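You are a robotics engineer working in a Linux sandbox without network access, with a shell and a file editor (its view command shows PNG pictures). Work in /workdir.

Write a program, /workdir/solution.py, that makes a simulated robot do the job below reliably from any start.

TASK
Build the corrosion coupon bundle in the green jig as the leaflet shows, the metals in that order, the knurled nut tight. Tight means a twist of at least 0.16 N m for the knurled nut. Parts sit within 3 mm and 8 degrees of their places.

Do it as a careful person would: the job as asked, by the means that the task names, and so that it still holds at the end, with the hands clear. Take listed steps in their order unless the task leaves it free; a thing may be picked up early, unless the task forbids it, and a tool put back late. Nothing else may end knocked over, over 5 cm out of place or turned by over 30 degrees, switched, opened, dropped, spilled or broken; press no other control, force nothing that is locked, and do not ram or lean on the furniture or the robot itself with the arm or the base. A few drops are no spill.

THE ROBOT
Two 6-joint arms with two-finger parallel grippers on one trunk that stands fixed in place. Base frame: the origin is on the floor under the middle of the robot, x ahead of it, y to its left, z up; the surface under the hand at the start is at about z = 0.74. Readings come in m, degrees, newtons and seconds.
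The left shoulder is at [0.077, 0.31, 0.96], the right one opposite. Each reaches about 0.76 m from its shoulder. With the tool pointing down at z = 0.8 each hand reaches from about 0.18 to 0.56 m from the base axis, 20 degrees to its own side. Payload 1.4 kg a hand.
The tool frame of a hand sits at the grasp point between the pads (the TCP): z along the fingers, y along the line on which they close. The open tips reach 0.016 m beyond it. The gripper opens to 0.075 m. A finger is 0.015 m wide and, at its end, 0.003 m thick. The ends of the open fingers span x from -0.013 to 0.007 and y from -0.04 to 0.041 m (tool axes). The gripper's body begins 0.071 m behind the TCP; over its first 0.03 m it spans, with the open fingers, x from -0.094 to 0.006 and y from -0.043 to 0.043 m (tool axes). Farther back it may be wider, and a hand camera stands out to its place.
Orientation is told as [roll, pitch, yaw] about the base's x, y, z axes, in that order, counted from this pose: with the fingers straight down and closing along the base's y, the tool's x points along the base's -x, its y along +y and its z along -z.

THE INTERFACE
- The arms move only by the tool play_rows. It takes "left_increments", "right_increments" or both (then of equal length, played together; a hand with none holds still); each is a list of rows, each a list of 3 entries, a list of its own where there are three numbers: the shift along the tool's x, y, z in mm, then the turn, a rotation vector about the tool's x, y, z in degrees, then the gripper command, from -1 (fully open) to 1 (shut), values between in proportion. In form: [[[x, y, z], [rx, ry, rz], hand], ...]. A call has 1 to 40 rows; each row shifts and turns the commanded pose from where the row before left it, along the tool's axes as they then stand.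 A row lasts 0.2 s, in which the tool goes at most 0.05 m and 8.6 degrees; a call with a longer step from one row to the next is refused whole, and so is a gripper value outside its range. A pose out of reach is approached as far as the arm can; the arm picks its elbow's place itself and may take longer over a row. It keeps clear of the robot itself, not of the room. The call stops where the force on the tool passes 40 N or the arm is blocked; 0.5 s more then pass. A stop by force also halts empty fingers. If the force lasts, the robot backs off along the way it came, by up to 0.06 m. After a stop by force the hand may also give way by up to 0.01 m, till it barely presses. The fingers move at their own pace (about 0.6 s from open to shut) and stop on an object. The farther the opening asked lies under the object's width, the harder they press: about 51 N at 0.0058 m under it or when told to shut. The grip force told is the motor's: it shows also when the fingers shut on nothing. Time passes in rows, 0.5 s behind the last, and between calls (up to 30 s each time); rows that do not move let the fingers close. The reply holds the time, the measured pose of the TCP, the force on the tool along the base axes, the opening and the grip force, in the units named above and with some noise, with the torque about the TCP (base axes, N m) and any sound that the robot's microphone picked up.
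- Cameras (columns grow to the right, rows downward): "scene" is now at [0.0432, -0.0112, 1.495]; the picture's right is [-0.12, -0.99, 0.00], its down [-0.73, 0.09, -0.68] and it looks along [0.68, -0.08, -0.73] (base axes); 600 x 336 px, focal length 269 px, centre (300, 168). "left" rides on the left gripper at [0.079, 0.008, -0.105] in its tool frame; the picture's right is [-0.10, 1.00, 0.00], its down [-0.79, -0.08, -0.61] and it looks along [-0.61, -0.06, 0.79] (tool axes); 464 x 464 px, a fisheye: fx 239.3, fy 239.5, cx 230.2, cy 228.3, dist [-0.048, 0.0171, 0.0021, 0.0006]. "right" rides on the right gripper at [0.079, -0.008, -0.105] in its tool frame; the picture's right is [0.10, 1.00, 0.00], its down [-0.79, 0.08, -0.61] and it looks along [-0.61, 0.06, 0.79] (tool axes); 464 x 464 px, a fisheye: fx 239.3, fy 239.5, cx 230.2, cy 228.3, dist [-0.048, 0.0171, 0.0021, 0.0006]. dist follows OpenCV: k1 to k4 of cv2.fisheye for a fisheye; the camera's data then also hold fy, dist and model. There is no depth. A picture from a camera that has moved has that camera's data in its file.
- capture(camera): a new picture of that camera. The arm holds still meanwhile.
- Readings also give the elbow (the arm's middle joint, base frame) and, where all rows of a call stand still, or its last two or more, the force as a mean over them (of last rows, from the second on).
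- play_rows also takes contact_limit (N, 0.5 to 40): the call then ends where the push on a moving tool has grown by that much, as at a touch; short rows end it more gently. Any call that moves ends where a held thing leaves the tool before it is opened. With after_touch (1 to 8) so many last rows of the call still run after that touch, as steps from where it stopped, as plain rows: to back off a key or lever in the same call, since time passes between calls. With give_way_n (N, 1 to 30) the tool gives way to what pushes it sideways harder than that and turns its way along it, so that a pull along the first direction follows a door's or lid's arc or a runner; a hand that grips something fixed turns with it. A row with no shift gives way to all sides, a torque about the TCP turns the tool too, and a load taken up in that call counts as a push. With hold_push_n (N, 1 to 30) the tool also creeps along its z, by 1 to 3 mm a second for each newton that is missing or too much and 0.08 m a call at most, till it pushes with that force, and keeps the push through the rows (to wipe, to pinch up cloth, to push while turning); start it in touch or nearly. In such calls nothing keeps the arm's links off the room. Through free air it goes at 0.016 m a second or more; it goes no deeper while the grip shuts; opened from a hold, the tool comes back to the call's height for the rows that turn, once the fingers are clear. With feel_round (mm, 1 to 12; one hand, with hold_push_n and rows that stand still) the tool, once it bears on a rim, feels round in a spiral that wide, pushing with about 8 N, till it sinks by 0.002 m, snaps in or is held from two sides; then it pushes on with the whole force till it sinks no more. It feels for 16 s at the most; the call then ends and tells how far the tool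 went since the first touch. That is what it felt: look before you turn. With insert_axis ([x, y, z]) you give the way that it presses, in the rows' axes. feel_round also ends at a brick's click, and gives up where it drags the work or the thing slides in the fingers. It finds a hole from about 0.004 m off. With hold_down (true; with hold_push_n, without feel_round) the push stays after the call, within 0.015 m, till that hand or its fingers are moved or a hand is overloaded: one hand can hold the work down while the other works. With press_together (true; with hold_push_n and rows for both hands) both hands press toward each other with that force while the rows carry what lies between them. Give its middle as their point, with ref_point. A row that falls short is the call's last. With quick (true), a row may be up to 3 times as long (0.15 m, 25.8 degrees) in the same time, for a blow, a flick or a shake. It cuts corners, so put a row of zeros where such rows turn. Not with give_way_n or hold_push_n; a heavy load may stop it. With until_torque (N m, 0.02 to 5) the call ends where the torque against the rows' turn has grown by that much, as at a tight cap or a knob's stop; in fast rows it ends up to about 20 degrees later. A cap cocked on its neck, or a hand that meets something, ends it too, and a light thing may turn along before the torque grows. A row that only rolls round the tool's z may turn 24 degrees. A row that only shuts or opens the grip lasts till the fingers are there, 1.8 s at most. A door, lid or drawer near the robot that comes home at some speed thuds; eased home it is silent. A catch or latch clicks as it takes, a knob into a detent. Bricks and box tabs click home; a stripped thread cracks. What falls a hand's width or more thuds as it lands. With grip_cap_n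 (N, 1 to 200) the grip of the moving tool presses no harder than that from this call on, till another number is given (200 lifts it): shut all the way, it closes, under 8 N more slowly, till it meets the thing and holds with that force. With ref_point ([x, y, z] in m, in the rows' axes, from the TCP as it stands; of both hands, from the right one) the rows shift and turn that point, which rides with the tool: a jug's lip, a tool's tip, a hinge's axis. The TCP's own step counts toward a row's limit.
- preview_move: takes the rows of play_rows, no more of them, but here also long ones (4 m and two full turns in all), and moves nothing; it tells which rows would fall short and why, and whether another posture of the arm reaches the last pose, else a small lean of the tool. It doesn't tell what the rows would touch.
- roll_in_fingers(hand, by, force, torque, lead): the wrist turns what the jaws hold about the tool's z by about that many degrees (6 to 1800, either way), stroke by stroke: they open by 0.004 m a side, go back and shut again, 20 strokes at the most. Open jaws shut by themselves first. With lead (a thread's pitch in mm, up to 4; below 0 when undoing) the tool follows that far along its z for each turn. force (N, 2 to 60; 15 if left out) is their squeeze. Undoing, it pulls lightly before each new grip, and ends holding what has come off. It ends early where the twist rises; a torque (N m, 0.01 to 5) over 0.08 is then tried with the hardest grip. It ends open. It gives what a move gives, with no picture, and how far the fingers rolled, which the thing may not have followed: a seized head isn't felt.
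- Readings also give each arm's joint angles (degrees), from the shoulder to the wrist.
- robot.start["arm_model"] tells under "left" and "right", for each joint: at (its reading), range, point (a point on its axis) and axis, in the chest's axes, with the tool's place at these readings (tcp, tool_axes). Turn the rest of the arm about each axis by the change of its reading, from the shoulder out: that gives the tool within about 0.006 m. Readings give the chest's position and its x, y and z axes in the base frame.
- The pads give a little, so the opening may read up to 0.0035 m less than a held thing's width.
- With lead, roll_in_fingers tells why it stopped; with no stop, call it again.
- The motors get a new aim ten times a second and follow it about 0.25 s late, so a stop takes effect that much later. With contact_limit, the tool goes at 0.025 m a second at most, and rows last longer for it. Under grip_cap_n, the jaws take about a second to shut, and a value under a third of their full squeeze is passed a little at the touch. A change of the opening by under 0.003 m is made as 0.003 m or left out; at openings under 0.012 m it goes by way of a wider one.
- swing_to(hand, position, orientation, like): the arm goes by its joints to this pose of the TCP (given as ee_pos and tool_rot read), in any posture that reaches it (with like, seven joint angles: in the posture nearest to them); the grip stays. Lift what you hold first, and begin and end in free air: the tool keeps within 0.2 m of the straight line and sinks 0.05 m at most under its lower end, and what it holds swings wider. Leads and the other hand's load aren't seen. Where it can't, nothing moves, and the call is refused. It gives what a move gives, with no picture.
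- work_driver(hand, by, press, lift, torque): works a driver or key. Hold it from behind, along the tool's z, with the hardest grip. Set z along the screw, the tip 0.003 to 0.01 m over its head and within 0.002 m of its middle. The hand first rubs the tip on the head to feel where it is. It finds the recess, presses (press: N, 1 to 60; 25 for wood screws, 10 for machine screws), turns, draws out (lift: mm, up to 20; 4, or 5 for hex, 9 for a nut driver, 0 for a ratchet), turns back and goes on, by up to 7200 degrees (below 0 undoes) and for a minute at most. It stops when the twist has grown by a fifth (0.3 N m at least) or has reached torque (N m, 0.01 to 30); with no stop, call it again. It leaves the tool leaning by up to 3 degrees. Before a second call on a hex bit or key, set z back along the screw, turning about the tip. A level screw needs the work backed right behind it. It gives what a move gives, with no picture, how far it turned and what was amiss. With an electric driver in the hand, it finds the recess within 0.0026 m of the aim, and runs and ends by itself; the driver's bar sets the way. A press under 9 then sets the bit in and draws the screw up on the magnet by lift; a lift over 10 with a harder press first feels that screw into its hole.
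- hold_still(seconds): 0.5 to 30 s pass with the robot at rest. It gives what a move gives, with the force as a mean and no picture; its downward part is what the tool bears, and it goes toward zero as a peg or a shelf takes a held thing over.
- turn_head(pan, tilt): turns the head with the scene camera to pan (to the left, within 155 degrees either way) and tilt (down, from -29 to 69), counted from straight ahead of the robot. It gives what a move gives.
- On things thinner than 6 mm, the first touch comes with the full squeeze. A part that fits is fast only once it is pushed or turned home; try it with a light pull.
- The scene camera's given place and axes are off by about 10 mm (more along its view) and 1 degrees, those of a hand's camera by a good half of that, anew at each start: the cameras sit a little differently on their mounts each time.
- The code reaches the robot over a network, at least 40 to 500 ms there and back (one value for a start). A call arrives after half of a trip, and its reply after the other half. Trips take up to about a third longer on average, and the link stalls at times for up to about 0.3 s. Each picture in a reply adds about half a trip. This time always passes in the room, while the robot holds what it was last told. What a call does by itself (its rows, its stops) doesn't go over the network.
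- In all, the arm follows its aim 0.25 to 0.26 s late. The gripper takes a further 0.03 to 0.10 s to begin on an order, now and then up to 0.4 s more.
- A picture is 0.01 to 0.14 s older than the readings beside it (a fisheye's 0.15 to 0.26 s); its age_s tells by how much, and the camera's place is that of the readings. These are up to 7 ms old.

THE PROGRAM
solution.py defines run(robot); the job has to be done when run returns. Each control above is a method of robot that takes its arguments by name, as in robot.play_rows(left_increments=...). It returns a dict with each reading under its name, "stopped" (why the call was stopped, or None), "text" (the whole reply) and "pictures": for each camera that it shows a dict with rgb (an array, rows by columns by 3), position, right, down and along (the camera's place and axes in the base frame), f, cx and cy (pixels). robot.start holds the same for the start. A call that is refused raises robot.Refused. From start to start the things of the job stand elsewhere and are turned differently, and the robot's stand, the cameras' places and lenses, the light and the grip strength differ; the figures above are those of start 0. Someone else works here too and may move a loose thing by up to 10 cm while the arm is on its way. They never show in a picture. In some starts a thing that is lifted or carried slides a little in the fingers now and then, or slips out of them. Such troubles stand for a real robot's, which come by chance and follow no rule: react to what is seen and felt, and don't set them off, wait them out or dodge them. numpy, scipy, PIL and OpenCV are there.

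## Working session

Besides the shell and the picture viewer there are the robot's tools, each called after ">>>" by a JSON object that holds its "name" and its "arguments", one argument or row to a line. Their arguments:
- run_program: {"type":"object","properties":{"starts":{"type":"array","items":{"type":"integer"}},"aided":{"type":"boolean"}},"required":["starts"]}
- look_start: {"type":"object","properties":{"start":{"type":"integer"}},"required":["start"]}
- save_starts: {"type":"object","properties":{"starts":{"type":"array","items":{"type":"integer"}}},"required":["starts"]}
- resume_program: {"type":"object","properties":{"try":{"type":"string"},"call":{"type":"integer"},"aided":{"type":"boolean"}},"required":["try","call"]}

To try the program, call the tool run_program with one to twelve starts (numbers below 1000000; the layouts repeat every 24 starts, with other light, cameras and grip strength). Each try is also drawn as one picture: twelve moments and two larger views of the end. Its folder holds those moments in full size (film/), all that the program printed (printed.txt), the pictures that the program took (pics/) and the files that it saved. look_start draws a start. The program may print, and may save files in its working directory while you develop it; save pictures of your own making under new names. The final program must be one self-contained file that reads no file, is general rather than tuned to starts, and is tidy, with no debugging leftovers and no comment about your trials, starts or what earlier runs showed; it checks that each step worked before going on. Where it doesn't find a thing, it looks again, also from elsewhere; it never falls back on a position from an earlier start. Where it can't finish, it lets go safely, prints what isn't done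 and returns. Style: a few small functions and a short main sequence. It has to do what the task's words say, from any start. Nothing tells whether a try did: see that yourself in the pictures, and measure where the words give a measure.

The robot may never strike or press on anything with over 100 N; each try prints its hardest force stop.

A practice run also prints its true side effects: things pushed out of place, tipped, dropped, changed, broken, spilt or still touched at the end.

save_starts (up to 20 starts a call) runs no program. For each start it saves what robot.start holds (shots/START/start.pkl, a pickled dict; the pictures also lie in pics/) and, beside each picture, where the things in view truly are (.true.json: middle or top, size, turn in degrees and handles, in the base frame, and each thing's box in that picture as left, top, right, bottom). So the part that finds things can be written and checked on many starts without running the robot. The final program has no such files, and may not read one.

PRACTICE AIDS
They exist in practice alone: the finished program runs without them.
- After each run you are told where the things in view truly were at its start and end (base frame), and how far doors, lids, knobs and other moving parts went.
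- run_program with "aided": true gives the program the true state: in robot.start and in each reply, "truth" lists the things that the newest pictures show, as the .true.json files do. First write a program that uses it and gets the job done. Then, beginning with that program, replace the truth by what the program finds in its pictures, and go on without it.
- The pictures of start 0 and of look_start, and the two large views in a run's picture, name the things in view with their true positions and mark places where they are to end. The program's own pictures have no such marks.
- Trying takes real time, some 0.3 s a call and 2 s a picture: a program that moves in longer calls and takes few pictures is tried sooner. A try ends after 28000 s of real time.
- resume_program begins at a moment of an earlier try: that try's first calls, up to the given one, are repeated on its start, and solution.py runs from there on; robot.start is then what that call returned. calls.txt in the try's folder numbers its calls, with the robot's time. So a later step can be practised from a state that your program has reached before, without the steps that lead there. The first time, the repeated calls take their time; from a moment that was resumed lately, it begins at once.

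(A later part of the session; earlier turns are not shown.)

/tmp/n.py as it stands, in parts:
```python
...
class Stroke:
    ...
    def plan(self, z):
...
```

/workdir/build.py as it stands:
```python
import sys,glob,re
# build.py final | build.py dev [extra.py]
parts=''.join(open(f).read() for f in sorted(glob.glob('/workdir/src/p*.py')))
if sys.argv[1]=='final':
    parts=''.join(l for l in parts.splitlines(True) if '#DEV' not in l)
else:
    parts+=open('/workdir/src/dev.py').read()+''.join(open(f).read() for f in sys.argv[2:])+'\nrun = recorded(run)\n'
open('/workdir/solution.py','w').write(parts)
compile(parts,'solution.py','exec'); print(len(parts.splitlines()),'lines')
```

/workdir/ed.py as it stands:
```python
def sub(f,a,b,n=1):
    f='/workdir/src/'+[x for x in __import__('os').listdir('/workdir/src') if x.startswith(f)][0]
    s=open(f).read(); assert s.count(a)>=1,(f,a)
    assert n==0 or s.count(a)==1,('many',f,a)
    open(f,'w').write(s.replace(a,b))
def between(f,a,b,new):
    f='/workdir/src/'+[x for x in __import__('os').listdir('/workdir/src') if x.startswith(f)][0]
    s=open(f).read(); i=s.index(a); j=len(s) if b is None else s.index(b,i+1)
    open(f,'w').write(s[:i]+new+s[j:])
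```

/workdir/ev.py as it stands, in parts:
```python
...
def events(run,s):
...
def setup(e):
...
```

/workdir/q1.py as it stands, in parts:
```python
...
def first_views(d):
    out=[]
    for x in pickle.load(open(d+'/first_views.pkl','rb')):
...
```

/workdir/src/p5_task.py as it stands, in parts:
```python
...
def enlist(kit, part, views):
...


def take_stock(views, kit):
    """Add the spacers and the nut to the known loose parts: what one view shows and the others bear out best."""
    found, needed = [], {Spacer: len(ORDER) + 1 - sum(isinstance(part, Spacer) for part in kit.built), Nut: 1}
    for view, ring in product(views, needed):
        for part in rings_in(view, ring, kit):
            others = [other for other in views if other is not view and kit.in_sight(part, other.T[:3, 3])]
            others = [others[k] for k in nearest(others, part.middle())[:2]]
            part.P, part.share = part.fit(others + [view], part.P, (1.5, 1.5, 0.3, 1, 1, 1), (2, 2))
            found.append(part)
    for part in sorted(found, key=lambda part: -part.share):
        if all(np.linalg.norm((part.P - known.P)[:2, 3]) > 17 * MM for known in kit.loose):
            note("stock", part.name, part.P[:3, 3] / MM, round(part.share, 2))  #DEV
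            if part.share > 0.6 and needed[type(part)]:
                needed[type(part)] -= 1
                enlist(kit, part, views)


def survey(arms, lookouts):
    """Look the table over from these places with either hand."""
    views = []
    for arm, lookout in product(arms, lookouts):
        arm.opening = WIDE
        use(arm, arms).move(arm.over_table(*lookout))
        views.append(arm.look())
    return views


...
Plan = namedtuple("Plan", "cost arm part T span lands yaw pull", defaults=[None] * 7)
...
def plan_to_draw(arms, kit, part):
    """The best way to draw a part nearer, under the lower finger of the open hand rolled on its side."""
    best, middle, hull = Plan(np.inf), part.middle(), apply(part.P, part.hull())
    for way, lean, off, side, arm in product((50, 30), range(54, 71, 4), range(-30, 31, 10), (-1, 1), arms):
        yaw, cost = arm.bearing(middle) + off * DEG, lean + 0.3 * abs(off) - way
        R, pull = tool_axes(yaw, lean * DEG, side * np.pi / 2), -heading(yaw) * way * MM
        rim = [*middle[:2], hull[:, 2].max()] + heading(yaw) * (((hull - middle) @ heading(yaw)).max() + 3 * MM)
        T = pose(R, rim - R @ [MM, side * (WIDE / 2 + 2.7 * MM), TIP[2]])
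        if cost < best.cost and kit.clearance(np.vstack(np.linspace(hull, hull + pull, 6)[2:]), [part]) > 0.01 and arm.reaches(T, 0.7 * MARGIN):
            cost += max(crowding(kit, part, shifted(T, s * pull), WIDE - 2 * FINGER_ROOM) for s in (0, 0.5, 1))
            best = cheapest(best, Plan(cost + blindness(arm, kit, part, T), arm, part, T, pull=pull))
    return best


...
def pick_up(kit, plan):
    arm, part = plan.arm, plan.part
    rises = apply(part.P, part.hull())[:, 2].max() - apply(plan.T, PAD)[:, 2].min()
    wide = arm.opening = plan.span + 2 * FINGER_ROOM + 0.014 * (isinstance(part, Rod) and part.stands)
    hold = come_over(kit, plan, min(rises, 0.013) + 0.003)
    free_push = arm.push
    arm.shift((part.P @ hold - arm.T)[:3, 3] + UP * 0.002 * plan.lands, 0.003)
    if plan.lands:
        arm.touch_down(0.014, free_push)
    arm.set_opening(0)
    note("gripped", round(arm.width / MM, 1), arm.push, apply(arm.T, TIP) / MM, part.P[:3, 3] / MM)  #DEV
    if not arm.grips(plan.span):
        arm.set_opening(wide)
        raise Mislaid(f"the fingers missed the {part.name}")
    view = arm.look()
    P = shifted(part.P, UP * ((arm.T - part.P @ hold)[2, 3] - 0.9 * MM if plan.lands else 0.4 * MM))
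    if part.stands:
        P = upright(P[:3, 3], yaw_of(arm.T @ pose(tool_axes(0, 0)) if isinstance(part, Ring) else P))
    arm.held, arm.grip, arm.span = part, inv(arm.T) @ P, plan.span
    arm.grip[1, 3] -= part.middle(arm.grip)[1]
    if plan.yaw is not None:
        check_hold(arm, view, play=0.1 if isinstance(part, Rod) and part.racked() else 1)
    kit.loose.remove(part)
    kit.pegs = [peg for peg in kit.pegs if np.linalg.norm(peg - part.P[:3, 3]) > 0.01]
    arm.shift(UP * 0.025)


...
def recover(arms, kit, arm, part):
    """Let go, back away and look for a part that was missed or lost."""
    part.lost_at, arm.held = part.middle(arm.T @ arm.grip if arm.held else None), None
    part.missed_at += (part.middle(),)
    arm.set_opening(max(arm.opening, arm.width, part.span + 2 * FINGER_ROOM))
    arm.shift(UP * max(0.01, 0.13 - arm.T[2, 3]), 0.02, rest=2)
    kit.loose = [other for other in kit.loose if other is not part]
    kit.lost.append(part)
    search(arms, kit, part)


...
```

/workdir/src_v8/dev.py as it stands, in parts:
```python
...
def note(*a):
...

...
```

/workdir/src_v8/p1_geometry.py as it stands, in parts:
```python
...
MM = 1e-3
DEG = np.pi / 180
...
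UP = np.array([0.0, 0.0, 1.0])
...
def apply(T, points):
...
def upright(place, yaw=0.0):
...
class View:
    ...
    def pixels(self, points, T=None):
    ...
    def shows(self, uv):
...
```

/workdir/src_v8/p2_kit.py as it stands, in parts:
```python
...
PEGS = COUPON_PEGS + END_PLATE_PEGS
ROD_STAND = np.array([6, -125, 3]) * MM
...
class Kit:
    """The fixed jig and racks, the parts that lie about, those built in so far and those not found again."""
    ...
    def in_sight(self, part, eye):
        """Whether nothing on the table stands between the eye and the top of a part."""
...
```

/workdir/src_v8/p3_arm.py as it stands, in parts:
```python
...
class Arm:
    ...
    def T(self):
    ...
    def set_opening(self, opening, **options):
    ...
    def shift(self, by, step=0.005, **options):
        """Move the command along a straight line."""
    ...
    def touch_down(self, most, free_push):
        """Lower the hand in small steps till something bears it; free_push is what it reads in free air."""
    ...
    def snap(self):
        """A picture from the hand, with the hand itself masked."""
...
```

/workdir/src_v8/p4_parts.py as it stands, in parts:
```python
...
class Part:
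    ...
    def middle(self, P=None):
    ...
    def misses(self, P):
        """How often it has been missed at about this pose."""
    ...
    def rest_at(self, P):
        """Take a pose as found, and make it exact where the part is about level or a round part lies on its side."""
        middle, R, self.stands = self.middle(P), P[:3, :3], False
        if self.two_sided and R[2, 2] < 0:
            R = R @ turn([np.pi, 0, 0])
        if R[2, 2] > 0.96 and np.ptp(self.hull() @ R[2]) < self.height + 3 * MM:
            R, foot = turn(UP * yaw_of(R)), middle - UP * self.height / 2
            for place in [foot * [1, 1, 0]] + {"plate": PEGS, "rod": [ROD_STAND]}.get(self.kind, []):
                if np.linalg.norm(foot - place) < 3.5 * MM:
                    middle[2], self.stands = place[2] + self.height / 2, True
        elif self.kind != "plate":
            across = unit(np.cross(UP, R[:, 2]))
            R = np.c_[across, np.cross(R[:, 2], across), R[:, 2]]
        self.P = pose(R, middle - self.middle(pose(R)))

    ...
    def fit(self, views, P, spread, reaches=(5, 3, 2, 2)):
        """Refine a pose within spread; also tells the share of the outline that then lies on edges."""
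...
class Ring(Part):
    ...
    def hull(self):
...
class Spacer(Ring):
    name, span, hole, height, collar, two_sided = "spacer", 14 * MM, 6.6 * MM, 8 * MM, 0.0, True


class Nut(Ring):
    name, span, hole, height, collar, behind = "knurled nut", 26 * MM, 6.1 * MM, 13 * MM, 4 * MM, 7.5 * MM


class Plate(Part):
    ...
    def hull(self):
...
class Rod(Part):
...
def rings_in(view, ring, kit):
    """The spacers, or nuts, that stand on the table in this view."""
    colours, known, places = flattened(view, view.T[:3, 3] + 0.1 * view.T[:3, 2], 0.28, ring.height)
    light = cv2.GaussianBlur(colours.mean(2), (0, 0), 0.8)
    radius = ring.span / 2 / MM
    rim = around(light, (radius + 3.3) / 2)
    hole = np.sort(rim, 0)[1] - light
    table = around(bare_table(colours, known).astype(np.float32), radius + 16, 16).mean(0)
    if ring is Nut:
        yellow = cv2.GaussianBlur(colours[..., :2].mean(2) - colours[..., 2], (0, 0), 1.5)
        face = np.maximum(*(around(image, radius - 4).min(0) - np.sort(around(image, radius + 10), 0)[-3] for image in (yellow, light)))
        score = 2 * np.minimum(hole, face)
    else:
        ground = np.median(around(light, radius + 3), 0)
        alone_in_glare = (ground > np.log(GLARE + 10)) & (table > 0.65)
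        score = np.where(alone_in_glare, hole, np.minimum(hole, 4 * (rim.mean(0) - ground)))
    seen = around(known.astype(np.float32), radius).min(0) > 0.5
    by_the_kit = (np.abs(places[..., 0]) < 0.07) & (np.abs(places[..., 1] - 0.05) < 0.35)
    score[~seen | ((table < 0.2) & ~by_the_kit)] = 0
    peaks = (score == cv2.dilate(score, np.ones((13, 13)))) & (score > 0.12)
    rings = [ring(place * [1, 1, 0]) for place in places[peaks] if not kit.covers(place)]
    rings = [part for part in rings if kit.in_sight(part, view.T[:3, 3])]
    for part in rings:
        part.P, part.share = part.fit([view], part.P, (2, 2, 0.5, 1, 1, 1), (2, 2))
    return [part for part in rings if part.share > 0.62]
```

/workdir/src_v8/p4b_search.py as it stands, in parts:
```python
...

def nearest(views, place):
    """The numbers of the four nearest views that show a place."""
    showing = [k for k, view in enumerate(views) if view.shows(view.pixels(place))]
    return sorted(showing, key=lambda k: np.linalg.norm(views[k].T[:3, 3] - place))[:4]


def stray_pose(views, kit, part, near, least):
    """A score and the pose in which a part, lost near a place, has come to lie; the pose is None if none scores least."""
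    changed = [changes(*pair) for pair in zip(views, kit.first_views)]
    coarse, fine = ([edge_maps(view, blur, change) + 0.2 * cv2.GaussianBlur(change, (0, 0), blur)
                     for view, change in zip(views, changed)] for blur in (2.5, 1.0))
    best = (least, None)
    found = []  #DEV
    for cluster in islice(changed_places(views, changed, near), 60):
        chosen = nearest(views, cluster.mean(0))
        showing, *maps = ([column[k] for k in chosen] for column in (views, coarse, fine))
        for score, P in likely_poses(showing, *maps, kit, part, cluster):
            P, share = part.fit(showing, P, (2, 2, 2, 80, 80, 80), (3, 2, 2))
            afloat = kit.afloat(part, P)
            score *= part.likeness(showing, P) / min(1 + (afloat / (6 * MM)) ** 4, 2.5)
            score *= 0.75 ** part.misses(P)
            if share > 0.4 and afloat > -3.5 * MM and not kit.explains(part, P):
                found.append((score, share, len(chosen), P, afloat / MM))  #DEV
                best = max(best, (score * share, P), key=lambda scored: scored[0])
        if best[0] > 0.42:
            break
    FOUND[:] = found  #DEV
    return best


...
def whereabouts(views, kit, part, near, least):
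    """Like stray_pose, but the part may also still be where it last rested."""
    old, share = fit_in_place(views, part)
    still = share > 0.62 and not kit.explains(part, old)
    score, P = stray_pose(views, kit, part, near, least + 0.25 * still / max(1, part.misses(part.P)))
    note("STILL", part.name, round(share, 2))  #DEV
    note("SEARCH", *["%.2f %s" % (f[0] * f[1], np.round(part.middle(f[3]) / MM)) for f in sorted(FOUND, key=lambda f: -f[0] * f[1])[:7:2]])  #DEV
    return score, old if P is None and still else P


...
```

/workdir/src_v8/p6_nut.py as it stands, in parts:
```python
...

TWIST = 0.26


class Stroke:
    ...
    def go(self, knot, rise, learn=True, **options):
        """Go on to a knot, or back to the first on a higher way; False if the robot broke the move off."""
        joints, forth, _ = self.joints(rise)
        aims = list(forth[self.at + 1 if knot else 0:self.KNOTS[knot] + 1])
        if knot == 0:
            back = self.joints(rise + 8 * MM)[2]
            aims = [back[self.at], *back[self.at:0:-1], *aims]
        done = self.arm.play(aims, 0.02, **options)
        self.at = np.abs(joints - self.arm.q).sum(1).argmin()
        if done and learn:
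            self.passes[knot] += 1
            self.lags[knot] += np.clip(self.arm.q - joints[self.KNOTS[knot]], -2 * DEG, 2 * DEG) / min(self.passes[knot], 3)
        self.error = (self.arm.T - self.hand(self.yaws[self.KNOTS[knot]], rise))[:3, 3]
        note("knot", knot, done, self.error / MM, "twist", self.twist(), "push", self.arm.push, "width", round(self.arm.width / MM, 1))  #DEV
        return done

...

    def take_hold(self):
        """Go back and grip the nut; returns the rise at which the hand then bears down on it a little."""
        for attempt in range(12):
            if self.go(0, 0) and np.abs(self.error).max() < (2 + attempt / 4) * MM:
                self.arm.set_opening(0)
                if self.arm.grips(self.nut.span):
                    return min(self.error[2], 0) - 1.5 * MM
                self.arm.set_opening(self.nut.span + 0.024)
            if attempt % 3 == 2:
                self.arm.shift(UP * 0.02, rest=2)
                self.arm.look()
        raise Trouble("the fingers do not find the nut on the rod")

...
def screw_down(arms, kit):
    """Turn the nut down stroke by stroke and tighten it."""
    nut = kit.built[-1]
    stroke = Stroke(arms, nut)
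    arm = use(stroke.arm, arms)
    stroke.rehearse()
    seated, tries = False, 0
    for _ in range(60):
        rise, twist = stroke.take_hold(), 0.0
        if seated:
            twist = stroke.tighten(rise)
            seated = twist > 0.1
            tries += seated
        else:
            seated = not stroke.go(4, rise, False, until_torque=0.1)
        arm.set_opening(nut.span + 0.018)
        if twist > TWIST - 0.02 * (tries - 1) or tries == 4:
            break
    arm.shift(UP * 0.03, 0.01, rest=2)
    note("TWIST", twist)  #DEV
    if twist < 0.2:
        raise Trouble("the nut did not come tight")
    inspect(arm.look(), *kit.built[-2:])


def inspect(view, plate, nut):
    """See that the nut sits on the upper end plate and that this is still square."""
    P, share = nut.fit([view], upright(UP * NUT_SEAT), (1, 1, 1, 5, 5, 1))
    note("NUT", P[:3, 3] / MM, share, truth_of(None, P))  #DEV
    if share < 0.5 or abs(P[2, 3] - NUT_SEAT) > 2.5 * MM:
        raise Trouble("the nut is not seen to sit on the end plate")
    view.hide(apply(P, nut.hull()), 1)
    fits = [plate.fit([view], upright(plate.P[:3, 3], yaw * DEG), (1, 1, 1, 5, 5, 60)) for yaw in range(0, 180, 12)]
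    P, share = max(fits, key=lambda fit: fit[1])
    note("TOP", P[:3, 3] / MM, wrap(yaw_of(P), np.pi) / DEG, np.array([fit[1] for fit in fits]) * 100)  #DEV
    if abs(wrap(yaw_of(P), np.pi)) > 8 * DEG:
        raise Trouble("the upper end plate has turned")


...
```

```bash
cd /workdir && python - <<'E'
from ed import *
sub('p6','''    fits = [plate.fit([view], upright(plate.P[:3, 3], yaw * DEG), (1, 1, 1, 5, 5, 60)) for yaw in range(0, 180, 12)]
''','''    place = P[:3, 3] - UP * 0.0045
    fits = [plate.fit([view], upright(place, yaw * DEG), (0.4, 0.4, 0.4, 5, 5, 60), (3, 2, 2)) for yaw in range(0, 180, 9)]
''')
sub('p6','if done and learn:','if done and learn and self.arm.push < BORNE:')
sub('p6','''            if attempt % 3 == 2:
''','''            if self.arm.push > BORNE: self.arm.snap()  #DEV
            if attempt % 3 == 2 or self.arm.push > BORNE:
''')
sub('p6','TWIST = 0.26\n','TWIST = 0.26\nBORNE = 5.0\n')
sub('p6','''    def take_hold(self):
        """Go back and grip the nut; returns the rise at which the hand then bears down on it a little."""
''','''    def release(self):
        self.arm.set_opening(self.nut.span + 0.024)

    def take_hold(self):
        """Go back and grip the nut; returns the rise at which the hand then bears down on it a little."""
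''')
sub('p6','''                self.arm.set_opening(self.nut.span + 0.024)
            if self''','''                self.release()
            if self''')
sub('p6','        arm.set_opening(nut.span + 0.018)\n','        stroke.release()\n')
sub('p5','''    if plan.lands:
        arm.touch_down(0.014, free_push)
''','''    if plan.lands:
        arm.touch_down(0.014, free_push)
    elif (arm.T - part.P @ hold)[2, 3] > 1.2 * MM:
        arm.shift((part.P @ hold - arm.T)[:3, 3], 0.003)
''')
sub('p4_','< self.height + 3 * MM:','< self.height + 5 * MM:')
sub('p4_','''                if np.linalg.norm(foot - place) < 3.5 * MM:''','''                if np.linalg.norm(foot - place) < (3.5 if place[2] else 6.5) * MM:''')
sub('p4b','''            score *= 0.75 ** part.misses(P)
''','''            score *= 0.75 ** part.misses(P) / (1 + np.linalg.norm((part.middle(P) - near)[:2]) / (0.4 + 8 * near[2]))
''')
sub('p5','''    part.lost_at, arm.held = part.middle(arm.T @ arm.grip if arm.held else None), None
    part.missed_at += (part.middle(),)
''','''    if arm.held or not part.astray or part.lost_at is None:
        part.lost_at = part.middle(arm.T @ arm.grip if arm.held else None)
    arm.held, part.missed_at = None, part.missed_at + (part.middle(),)
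''')
sub('p5','''    best, middle, hull = Plan(np.inf), part.middle(), apply(part.P, part.hull())
    for way''','''    best, middle, hull = Plan(np.inf), part.middle(), apply(part.P, part.hull())
    if hull[:, 2].min() > 8 * MM:
        return best
    for way''')
sub('p5','''to draw a part nearer, under''','''to draw a part nearer over the table, under''')
E
grep -c STILL runs/03[012]_*/notes.txt | grep -v ":0"; cat q1.py | head -20
```

```text
runs/030_start101/notes.txt:1
runs/030_start102/notes.txt:4
runs/030_start109/notes.txt:2
runs/030_start96/notes.txt:1
runs/030_start98/notes.txt:1
runs/031_start123/notes.txt:1
runs/031_start124/notes.txt:1
runs/031_start131/notes.txt:2
runs/031_start137/notes.txt:4
runs/031_start143/notes.txt:8
runs/032_start143/notes.txt:1
runs/032_start147/notes.txt:1
runs/032_start153/notes.txt:1
runs/032_start157/notes.txt:6
runs/032_start158/notes.txt:4
from lib import *
def first_views(d):
    out=[]
    for x in pickle.load(open(d+'/first_views.pkl','rb')):
        v=object.__new__(View); v.__dict__.update(x,rgb=x['rgb'].astype(np.float32)); out.append(v)
    return out
if __name__=='__main__':
  for s in (49,50,51,54,57,61):
    views=first_views(f'runs/022_start{s}')
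    out=[]
    for part in [Rod(ROD_STAND)]+[Plate(p,np.pi/2,'p') for p in PEGS]:
        out.append(part.fit([views[k] for k in nearest(views, part.middle())], part.P, (1.5, 1.5, 1, 10, 10, 20), (3, 2, 2))[1])
    print(s,np.round(np.array(out)*100))
```

```bash
cd /workdir && export OMP_NUM_THREADS=1; (timeout 560 sh -c 'python ev.py 32 143 147 157:453,515 158:222,302,341; python ev.py 31 124 131 137') 2>&1 | cut -c1-200
```

```text
143/570 knurle 0.30 next ['0.03 [-27.  -5.  79.]'] at [ -42. -332.   13.] t91 err [-0.2  0.9  0.9] t90 30s | ferry r c121 lean 6 yaw -12 span 26 14s
147/409 knurle 0.46 next [] at [-121. -241.    6.] t0 err [-0.4 -0.3  0.5] t0 6s | direct l c24 lean 24 yaw -60 span 26 2s
157/453 spacer 0.27 next ['0.18 [  1. 112.  29.]'] at [-211.  374.    7.] t90 err [-0.5 -0.3  1. ] t90 23s | ferry l c43 lean -18 yaw -62 span 14 19s
157/515 spacer 0.18 next ['0.16 [ 49. 192.  16.]'] at [ 49. 239.  17.] t58 25s | ferry l c32 lean 12 yaw 1 span 14 3s
158/222 lead c 0.37 next ['0.07 [ 5. 68. 26.]'] at [13. 72.  2.] t0 err [-2.1 -1.5 -0.5] t180 66s | ferry l c140 lean 36 yaw -93 span 51 11s
158/302 lead c 0.25 next ['0.06 [-37. 102.  32.]'] at [-42.  75.   2.] t0 68s | direct r c28 lean 18 yaw 85 span 51 1s
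158/341 lead c 0.27 next ['0.12 [-21.  -6.  56.]'] at [-19.  73.   2.] t0 err [-1.   1.7 -0.5] t180 67s | ferry r c19 lean 6 yaw 89 span 51 1s
124/467 knurle 0.43 next ['0.01 [ 53. -59.  11.]'] at [138. -62.   6.] t0 err [ 0.4 -0.2  0.5] t0 7s | ferry r c39 lean 45 yaw 30 span 26 14s
131/93 tie ro 0.18 next ['0.13 [   5. -124.   50.]'] at [-65.   3.  21.] t100 err [-1.9  1.5  5.5] t107 20s | ferry r c46 lean 48 yaw 1 span 6 23s
131/562 knurle 0.43 next [] at [ -82. -231.    6.] t0 err [-0.1  0.1  0.5] t0 6s | direct r c12 lean 12 yaw -0 span 26 1s
137/128 spacer 0.27 next ['0.15 [  48. -109.   18.]'] at [-197.  -32.    8.] t90 err [1.  0.1 2. ] t90 13s | ferry r c43 lean -18 yaw -15 span 14 18s
137/188 spacer 0.28 next ['0.11 [  -3. -179.   33.]'] at [-164.   20.    7.] t90 err [-0.1  0.5  1.4] t90 13s | ferry r c41 lean 30 yaw 69 span 14 41s
137/245 spacer 0.36 next ['0.10 [  -0. -193.   30.]'] at [-144.   43.    7.] t90 err [0.1 0.1 1.5] t90 14s | ferry r c43 lean -18 yaw 89 span 14 37s
137/300 spacer 0.29 next ['0.09 [   2. -189.   29.]'] at [-152.   56.    8.] t89 err [-0.  -0.2  1.8] t90 19s | ferry l c39 lean 30 yaw -46 span 14 52s
```

```bash
cd /workdir && cat > /tmp/rs.py <<'E'
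import sys; sys.path.insert(0,'/workdir')
from ev import *
import lib
lib.note=lambda *a:None; lib.keep=lambda *a:None
for run,s in((32,157),(31,137),(32,147),(32,143),(31,124),(31,131),(30,102),(30,109),(30,101),(30,96),(30,98)):
  for e in events(run,s):
    arms,kit,part,views,near,truth=setup(e)
    if not isinstance(part,Ring): continue
    found=[]
    for view in views:
        for p in rings_in(view,type(part),kit):
            others=[o for o in views if o is not view and kit.in_sight(p,o.T[:3,3])]
            others=[others[k] for k in nearest(others,p.middle())[:2]]
            p.P,p.share=p.fit(others+[view],p.P,(1.5,1.5,.3,1,1,1),(2,2)); found.append(p)
    out=[]
    for p in sorted(found,key=lambda p:-p.share):
        if all(np.linalg.norm((p.P-k.P)[:2,3])>17*MM for k in kit.loose+out): out.append(p)
    print(run,s,e[2],part.name[:5],[(np.round(p.P[:2,3]/MM).tolist(),round(p.share,2)) for p in out if p.share>.5],'true',[(np.round(a[:2]/MM).tolist(),b) for a,b in truth],flush=True)
E
OMP_NUM_THREADS=1 timeout 560 python /tmp/rs.py 2>&1 | cut -c1-220
```

```text
32 157 453 space [] true [([-211.0, 374.0], 90)]
32 157 515 space [([-179.0, 112.0], np.float64(0.92))] true []
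32 157 551 space [([-179.0, 112.0], np.float64(0.89))] true []
32 157 595 space [([-179.0, 112.0], np.float64(0.92))] true []
32 157 642 space [([-179.0, 112.0], np.float64(0.89))] true []
32 157 678 space [([-179.0, 112.0], np.float64(0.89))] true []
31 137 128 space [] true [([-198.0, -32.0], 90)]
31 137 188 space [] true [([-164.0, 19.0], 90)]
31 137 245 space [] true [([-144.0, 43.0], 90)]
31 137 300 space [] true [([-152.0, 56.0], 90)]
32 147 409 knurl [([-121.0, -241.0], np.float64(0.93))] true [([-121.0, -241.0], 0)]
32 143 570 knurl [] true [([-42.0, -333.0], 90)]
31 124 467 knurl [([138.0, -62.0], np.float64(0.95))] true [([138.0, -62.0], 0)]
31 131 562 knurl [([-82.0, -231.0], np.float64(0.93))] true [([-82.0, -231.0], 0)]
30 96 511 knurl [] true [([271.0, -208.0], 0)]
30 98 410 knurl [([-153.0, -220.0], np.float64(0.92))] true [([-154.0, -220.0], 0)]
```

```bash
cd /workdir && python - <<'E'
from ed import *
between('p5','def take_stock(','def survey(','''def take_stock(views, kit):
    """Add the spacers and the nut that are not yet known to the loose parts."""
    for ring in (Nut, Spacer):
        known = sum(isinstance(part, ring) for part in kit.loose + kit.built)
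        for part in new_rings(views, kit, ring, 0.6)[:ring.count - known]:
            note("stock", part.name, part.P[:3, 3] / MM, round(part.share, 2))  #DEV
            enlist(kit, part, views)


''')
sub('p4_','''    return [part for part in rings if part.share > 0.62]
''','''    return [part for part in rings if part.share > 0.62]


def nearest(views, place):
    """The numbers of the four nearest views that show a place."""
    showing = [k for k, view in enumerate(views) if view.shows(view.pixels(place))]
    return sorted(showing, key=lambda k: np.linalg.norm(views[k].T[:3, 3] - place))[:4]


def new_rings(views, kit, ring, least):
    """Unknown spacers, or nuts, that one view shows and others bear out; those with the largest share come first."""
    found, new = [], []
    for view in views:
        for part in rings_in(view, ring, kit):
            others = [other for other in views if other is not view and kit.in_sight(part, other.T[:3, 3])]
            others = [others[k] for k in nearest(others, part.middle())[:2]]
            part.P, part.share = part.fit(others + [view], part.P, (1.5, 1.5, 0.3, 1, 1, 1), (2, 2))
            found.append(part)
    for part in sorted(found, key=lambda part: -part.share):
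        if part.share > least and all(np.linalg.norm((part.P - known.P)[:2, 3]) > 17 * MM for known in kit.loose + new):
            new.append(part)
    return new
''')
between('p4b','def nearest(','def stray_pose(','')
sub('p4_','''    name, span, hole, height, collar, two_sided = "spacer", 14 * MM, 6.6 * MM, 8 * MM, 0.0, True
''','''    name, count, two_sided = "spacer", 6, True
    span, hole, height, collar = 14 * MM, 6.6 * MM, 8 * MM, 0.0
''')
sub('p4_','''    name, span, hole, height, collar, behind = "knurled nut", 26 * MM, 6.1 * MM, 13 * MM, 4 * MM, 7.5 * MM
''','''    name, count, behind = "knurled nut", 1, 7.5 * MM
    span, hole, height, collar = 26 * MM, 6.1 * MM, 13 * MM, 4 * MM
''')
sub('p4b','''    """Like stray_pose, but the part may also still be where it last rested."""
''','''    """Like stray_pose, but the part may also plainly stand on the table or still be where it last rested."""
    if isinstance(part, Spacer) and sum(isinstance(other, Spacer) for other in kit.loose + kit.built + kit.lost) >= part.count:
        for ring in new_rings(views, kit, Spacer, 0.75):
            if part.misses(ring.P) < 2:
                return ring.share, ring.P
''')
E
grep -n "stock" runs/032_start1{57,58,60}/notes.txt | cut -c1-100 | head -40; cat t6.py
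```

```text
runs/032_start157/notes.txt:53:[42] stock spacer [ 85.8 386.3   0.1] 0.95
runs/032_start157/notes.txt:54:[42] stock spacer [-61.2 -55.9   0.1] 0.94
runs/032_start157/notes.txt:55:[42] stock spacer [  6.2 -73.7   0.2] 0.93
runs/032_start157/notes.txt:56:[42] stock spacer [81.5 46.6 -0.1] 0.93
runs/032_start157/notes.txt:57:[42] stock spacer [-83.8 367.5   0.4] 0.88
runs/032_start157/notes.txt:58:[42] stock knurled nut [ 272.6 -232.6   -0.2] 0.81
runs/032_start157/notes.txt:59:[42] stock spacer [-188.6  290.4    0.9] 0.75
runs/032_start158/notes.txt:56:[42] stock spacer [117.1 -99.6  -0.4] 0.97
runs/032_start158/notes.txt:57:[42] stock spacer [ 99.2 125.8  -0.4] 0.96
runs/032_start158/notes.txt:58:[42] stock spacer [  79.4 -303.9   -0.1] 0.96
runs/032_start158/notes.txt:59:[42] stock spacer [ 82.6 284.1   0.4] 0.93
runs/032_start158/notes.txt:60:[42] stock knurled nut [ 131.2 -143.8   -0.3] 0.91
runs/032_start158/notes.txt:61:[42] stock spacer [-119.5 -256.2    0.6] 0.91
runs/032_start158/notes.txt:62:[42] stock spacer [-106.4  220.9    0.9] 0.87
runs/032_start158/notes.txt:63:[42] stock knurled nut [278.7 367.4  -0.1] 0.33
runs/032_start160/notes.txt:56:[42] stock spacer [-73.6  47.2   0.5] 0.96
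runs/032_start160/notes.txt:57:[42] stock spacer [108.3  17.4  -0.2] 0.95
runs/032_start160/notes.txt:58:[42] stock spacer [   2.8 -438.4   -0.2] 0.94
runs/032_start160/notes.txt:59:[42] stock spacer [  43.4 -375.6   -0.2] 0.93
runs/032_start160/notes.txt:60:[42] stock spacer [ -43.2 -317.9    0.2] 0.93
runs/032_start160/notes.txt:61:[42] stock spacer [112.3 117.8   0.1] 0.92
runs/032_start160/notes.txt:62:[42] stock knurled nut [ 216.2 -224.8   -0.2] 0.9
from q1 import *
import sys,copy
def stock(views):
    kit=Kit(); kit.loose=[Rod(ROD_STAND)]+[Plate(p,np.pi/2,'x') for p in PEGS]
    take_stock(views,kit); return [p for p in kit.loose if isinstance(p,Ring)]
def burn(v,g):
    w=copy.copy(v); w.rgb=np.clip(v.rgb*g,0,254).astype(np.float32); return w
def one(d):
    vs=first_views(d); base=stock(vs); out=[d[5:],'%d+%d'%(sum(isinstance(p,Spacer) for p in base),sum(isinstance(p,Nut) for p in base))]
    names={n:tuple(p.P[:3,3]) for n,p in name_coupons(vs).items()}
    for half in (0,1):
        g=275/np.mean([np.median(v.rgb[v.free>0].mean(1)) for v in vs[7*half:7*half+7]])
        ws=[burn(v,g) if k//7==half else v for k,v in enumerate(vs)]
        got=stock(ws)
        near=lambda p,L: any(np.linalg.norm((p.P-q.P)[:3,3])<0.005 and type(p)==type(q) for q in L)
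        NOTES.clear(); ok=names=={n:tuple(p.P[:3,3]) for n,p in name_coupons(ws).items()}
        out.append('| %s miss %s extra %s names %s %s'%('LR'[half],[(p.name[0],*np.round(p.P[:2,3]/MM).astype(int).tolist()) for p in base if not near(p,got)],[(p.name[0],*np.round(p.P[:2,3]/MM).astype(int).tolist()) for p in got if not near(p,base)],ok,NOTES[0][NOTES[0].rindex('['):] if half==0 or not ok else ''))
    return ' '.join(out)
from multiprocessing import Pool
cv2.setNumThreads(1)
with Pool(2) as p:
    for r in p.imap(one,sorted(glob.glob('runs/030*')+glob.glob('runs/025*'))): print(r,flush=True)
```

```bash
cd /workdir && python - <<'E'
from ed import *
sub('p5','''        known = sum(isinstance(part, ring) for part in kit.loose + kit.built)
        for part in new_rings(views, kit, ring, 0.6)[:ring.count - known]:''','''        needed = ring.count - sum(isinstance(part, ring) for part in kit.built)
        for part in new_rings(views, kit, ring, 0.6)[:needed]:''')
E
cat > /tmp/t7.py <<'E'
import sys; sys.path.insert(0,'/workdir')
from q1 import *
def one(d):
    kit=Kit(); kit.loose=[Rod(ROD_STAND)]+[Plate(p,np.pi/2,'x') for p in PEGS]
    take_stock(first_views(d),kit); R=[p for p in kit.loose if isinstance(p,Ring)]
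    return '%s %d+%d %.2f'%(d[5:],sum(isinstance(p,Spacer) for p in R),sum(isinstance(p,Nut) for p in R),min(p.share for p in R))
from multiprocessing import Pool
cv2.setNumThreads(1)
with Pool(2) as p: print(*p.map(one,sorted(glob.glob('runs/03[12]*'))),sep='; ')
E
OMP_NUM_THREADS=1 python /tmp/t7.py && python build.py dev
```

```text
031_start102 6+1 0.81; 031_start118 6+1 0.75; 031_start121 6+1 0.90; 031_start123 6+1 0.80; 031_start124 6+1 0.88; 031_start130 6+1 0.86; 031_start131 6+1 0.79; 031_start137 6+1 0.81; 031_start138 6+1 0.73; 031_start139 6+1 0.89; 031_start143 6+1 0.80; 031_start96 6+1 0.91; 032_start123 6+1 0.82; 032_start143 6+1 0.84; 032_start146 6+1 0.80; 032_start147 6+1 0.81; 032_start148 6+1 0.90; 032_start152 6+1 0.75; 032_start153 6+1 0.62; 032_start156 6+1 0.90; 032_start157 6+1 0.75; 032_start158 6+1 0.87; 032_start159 6+1 0.88; 032_start160 6+1 0.90
1891 lines
```

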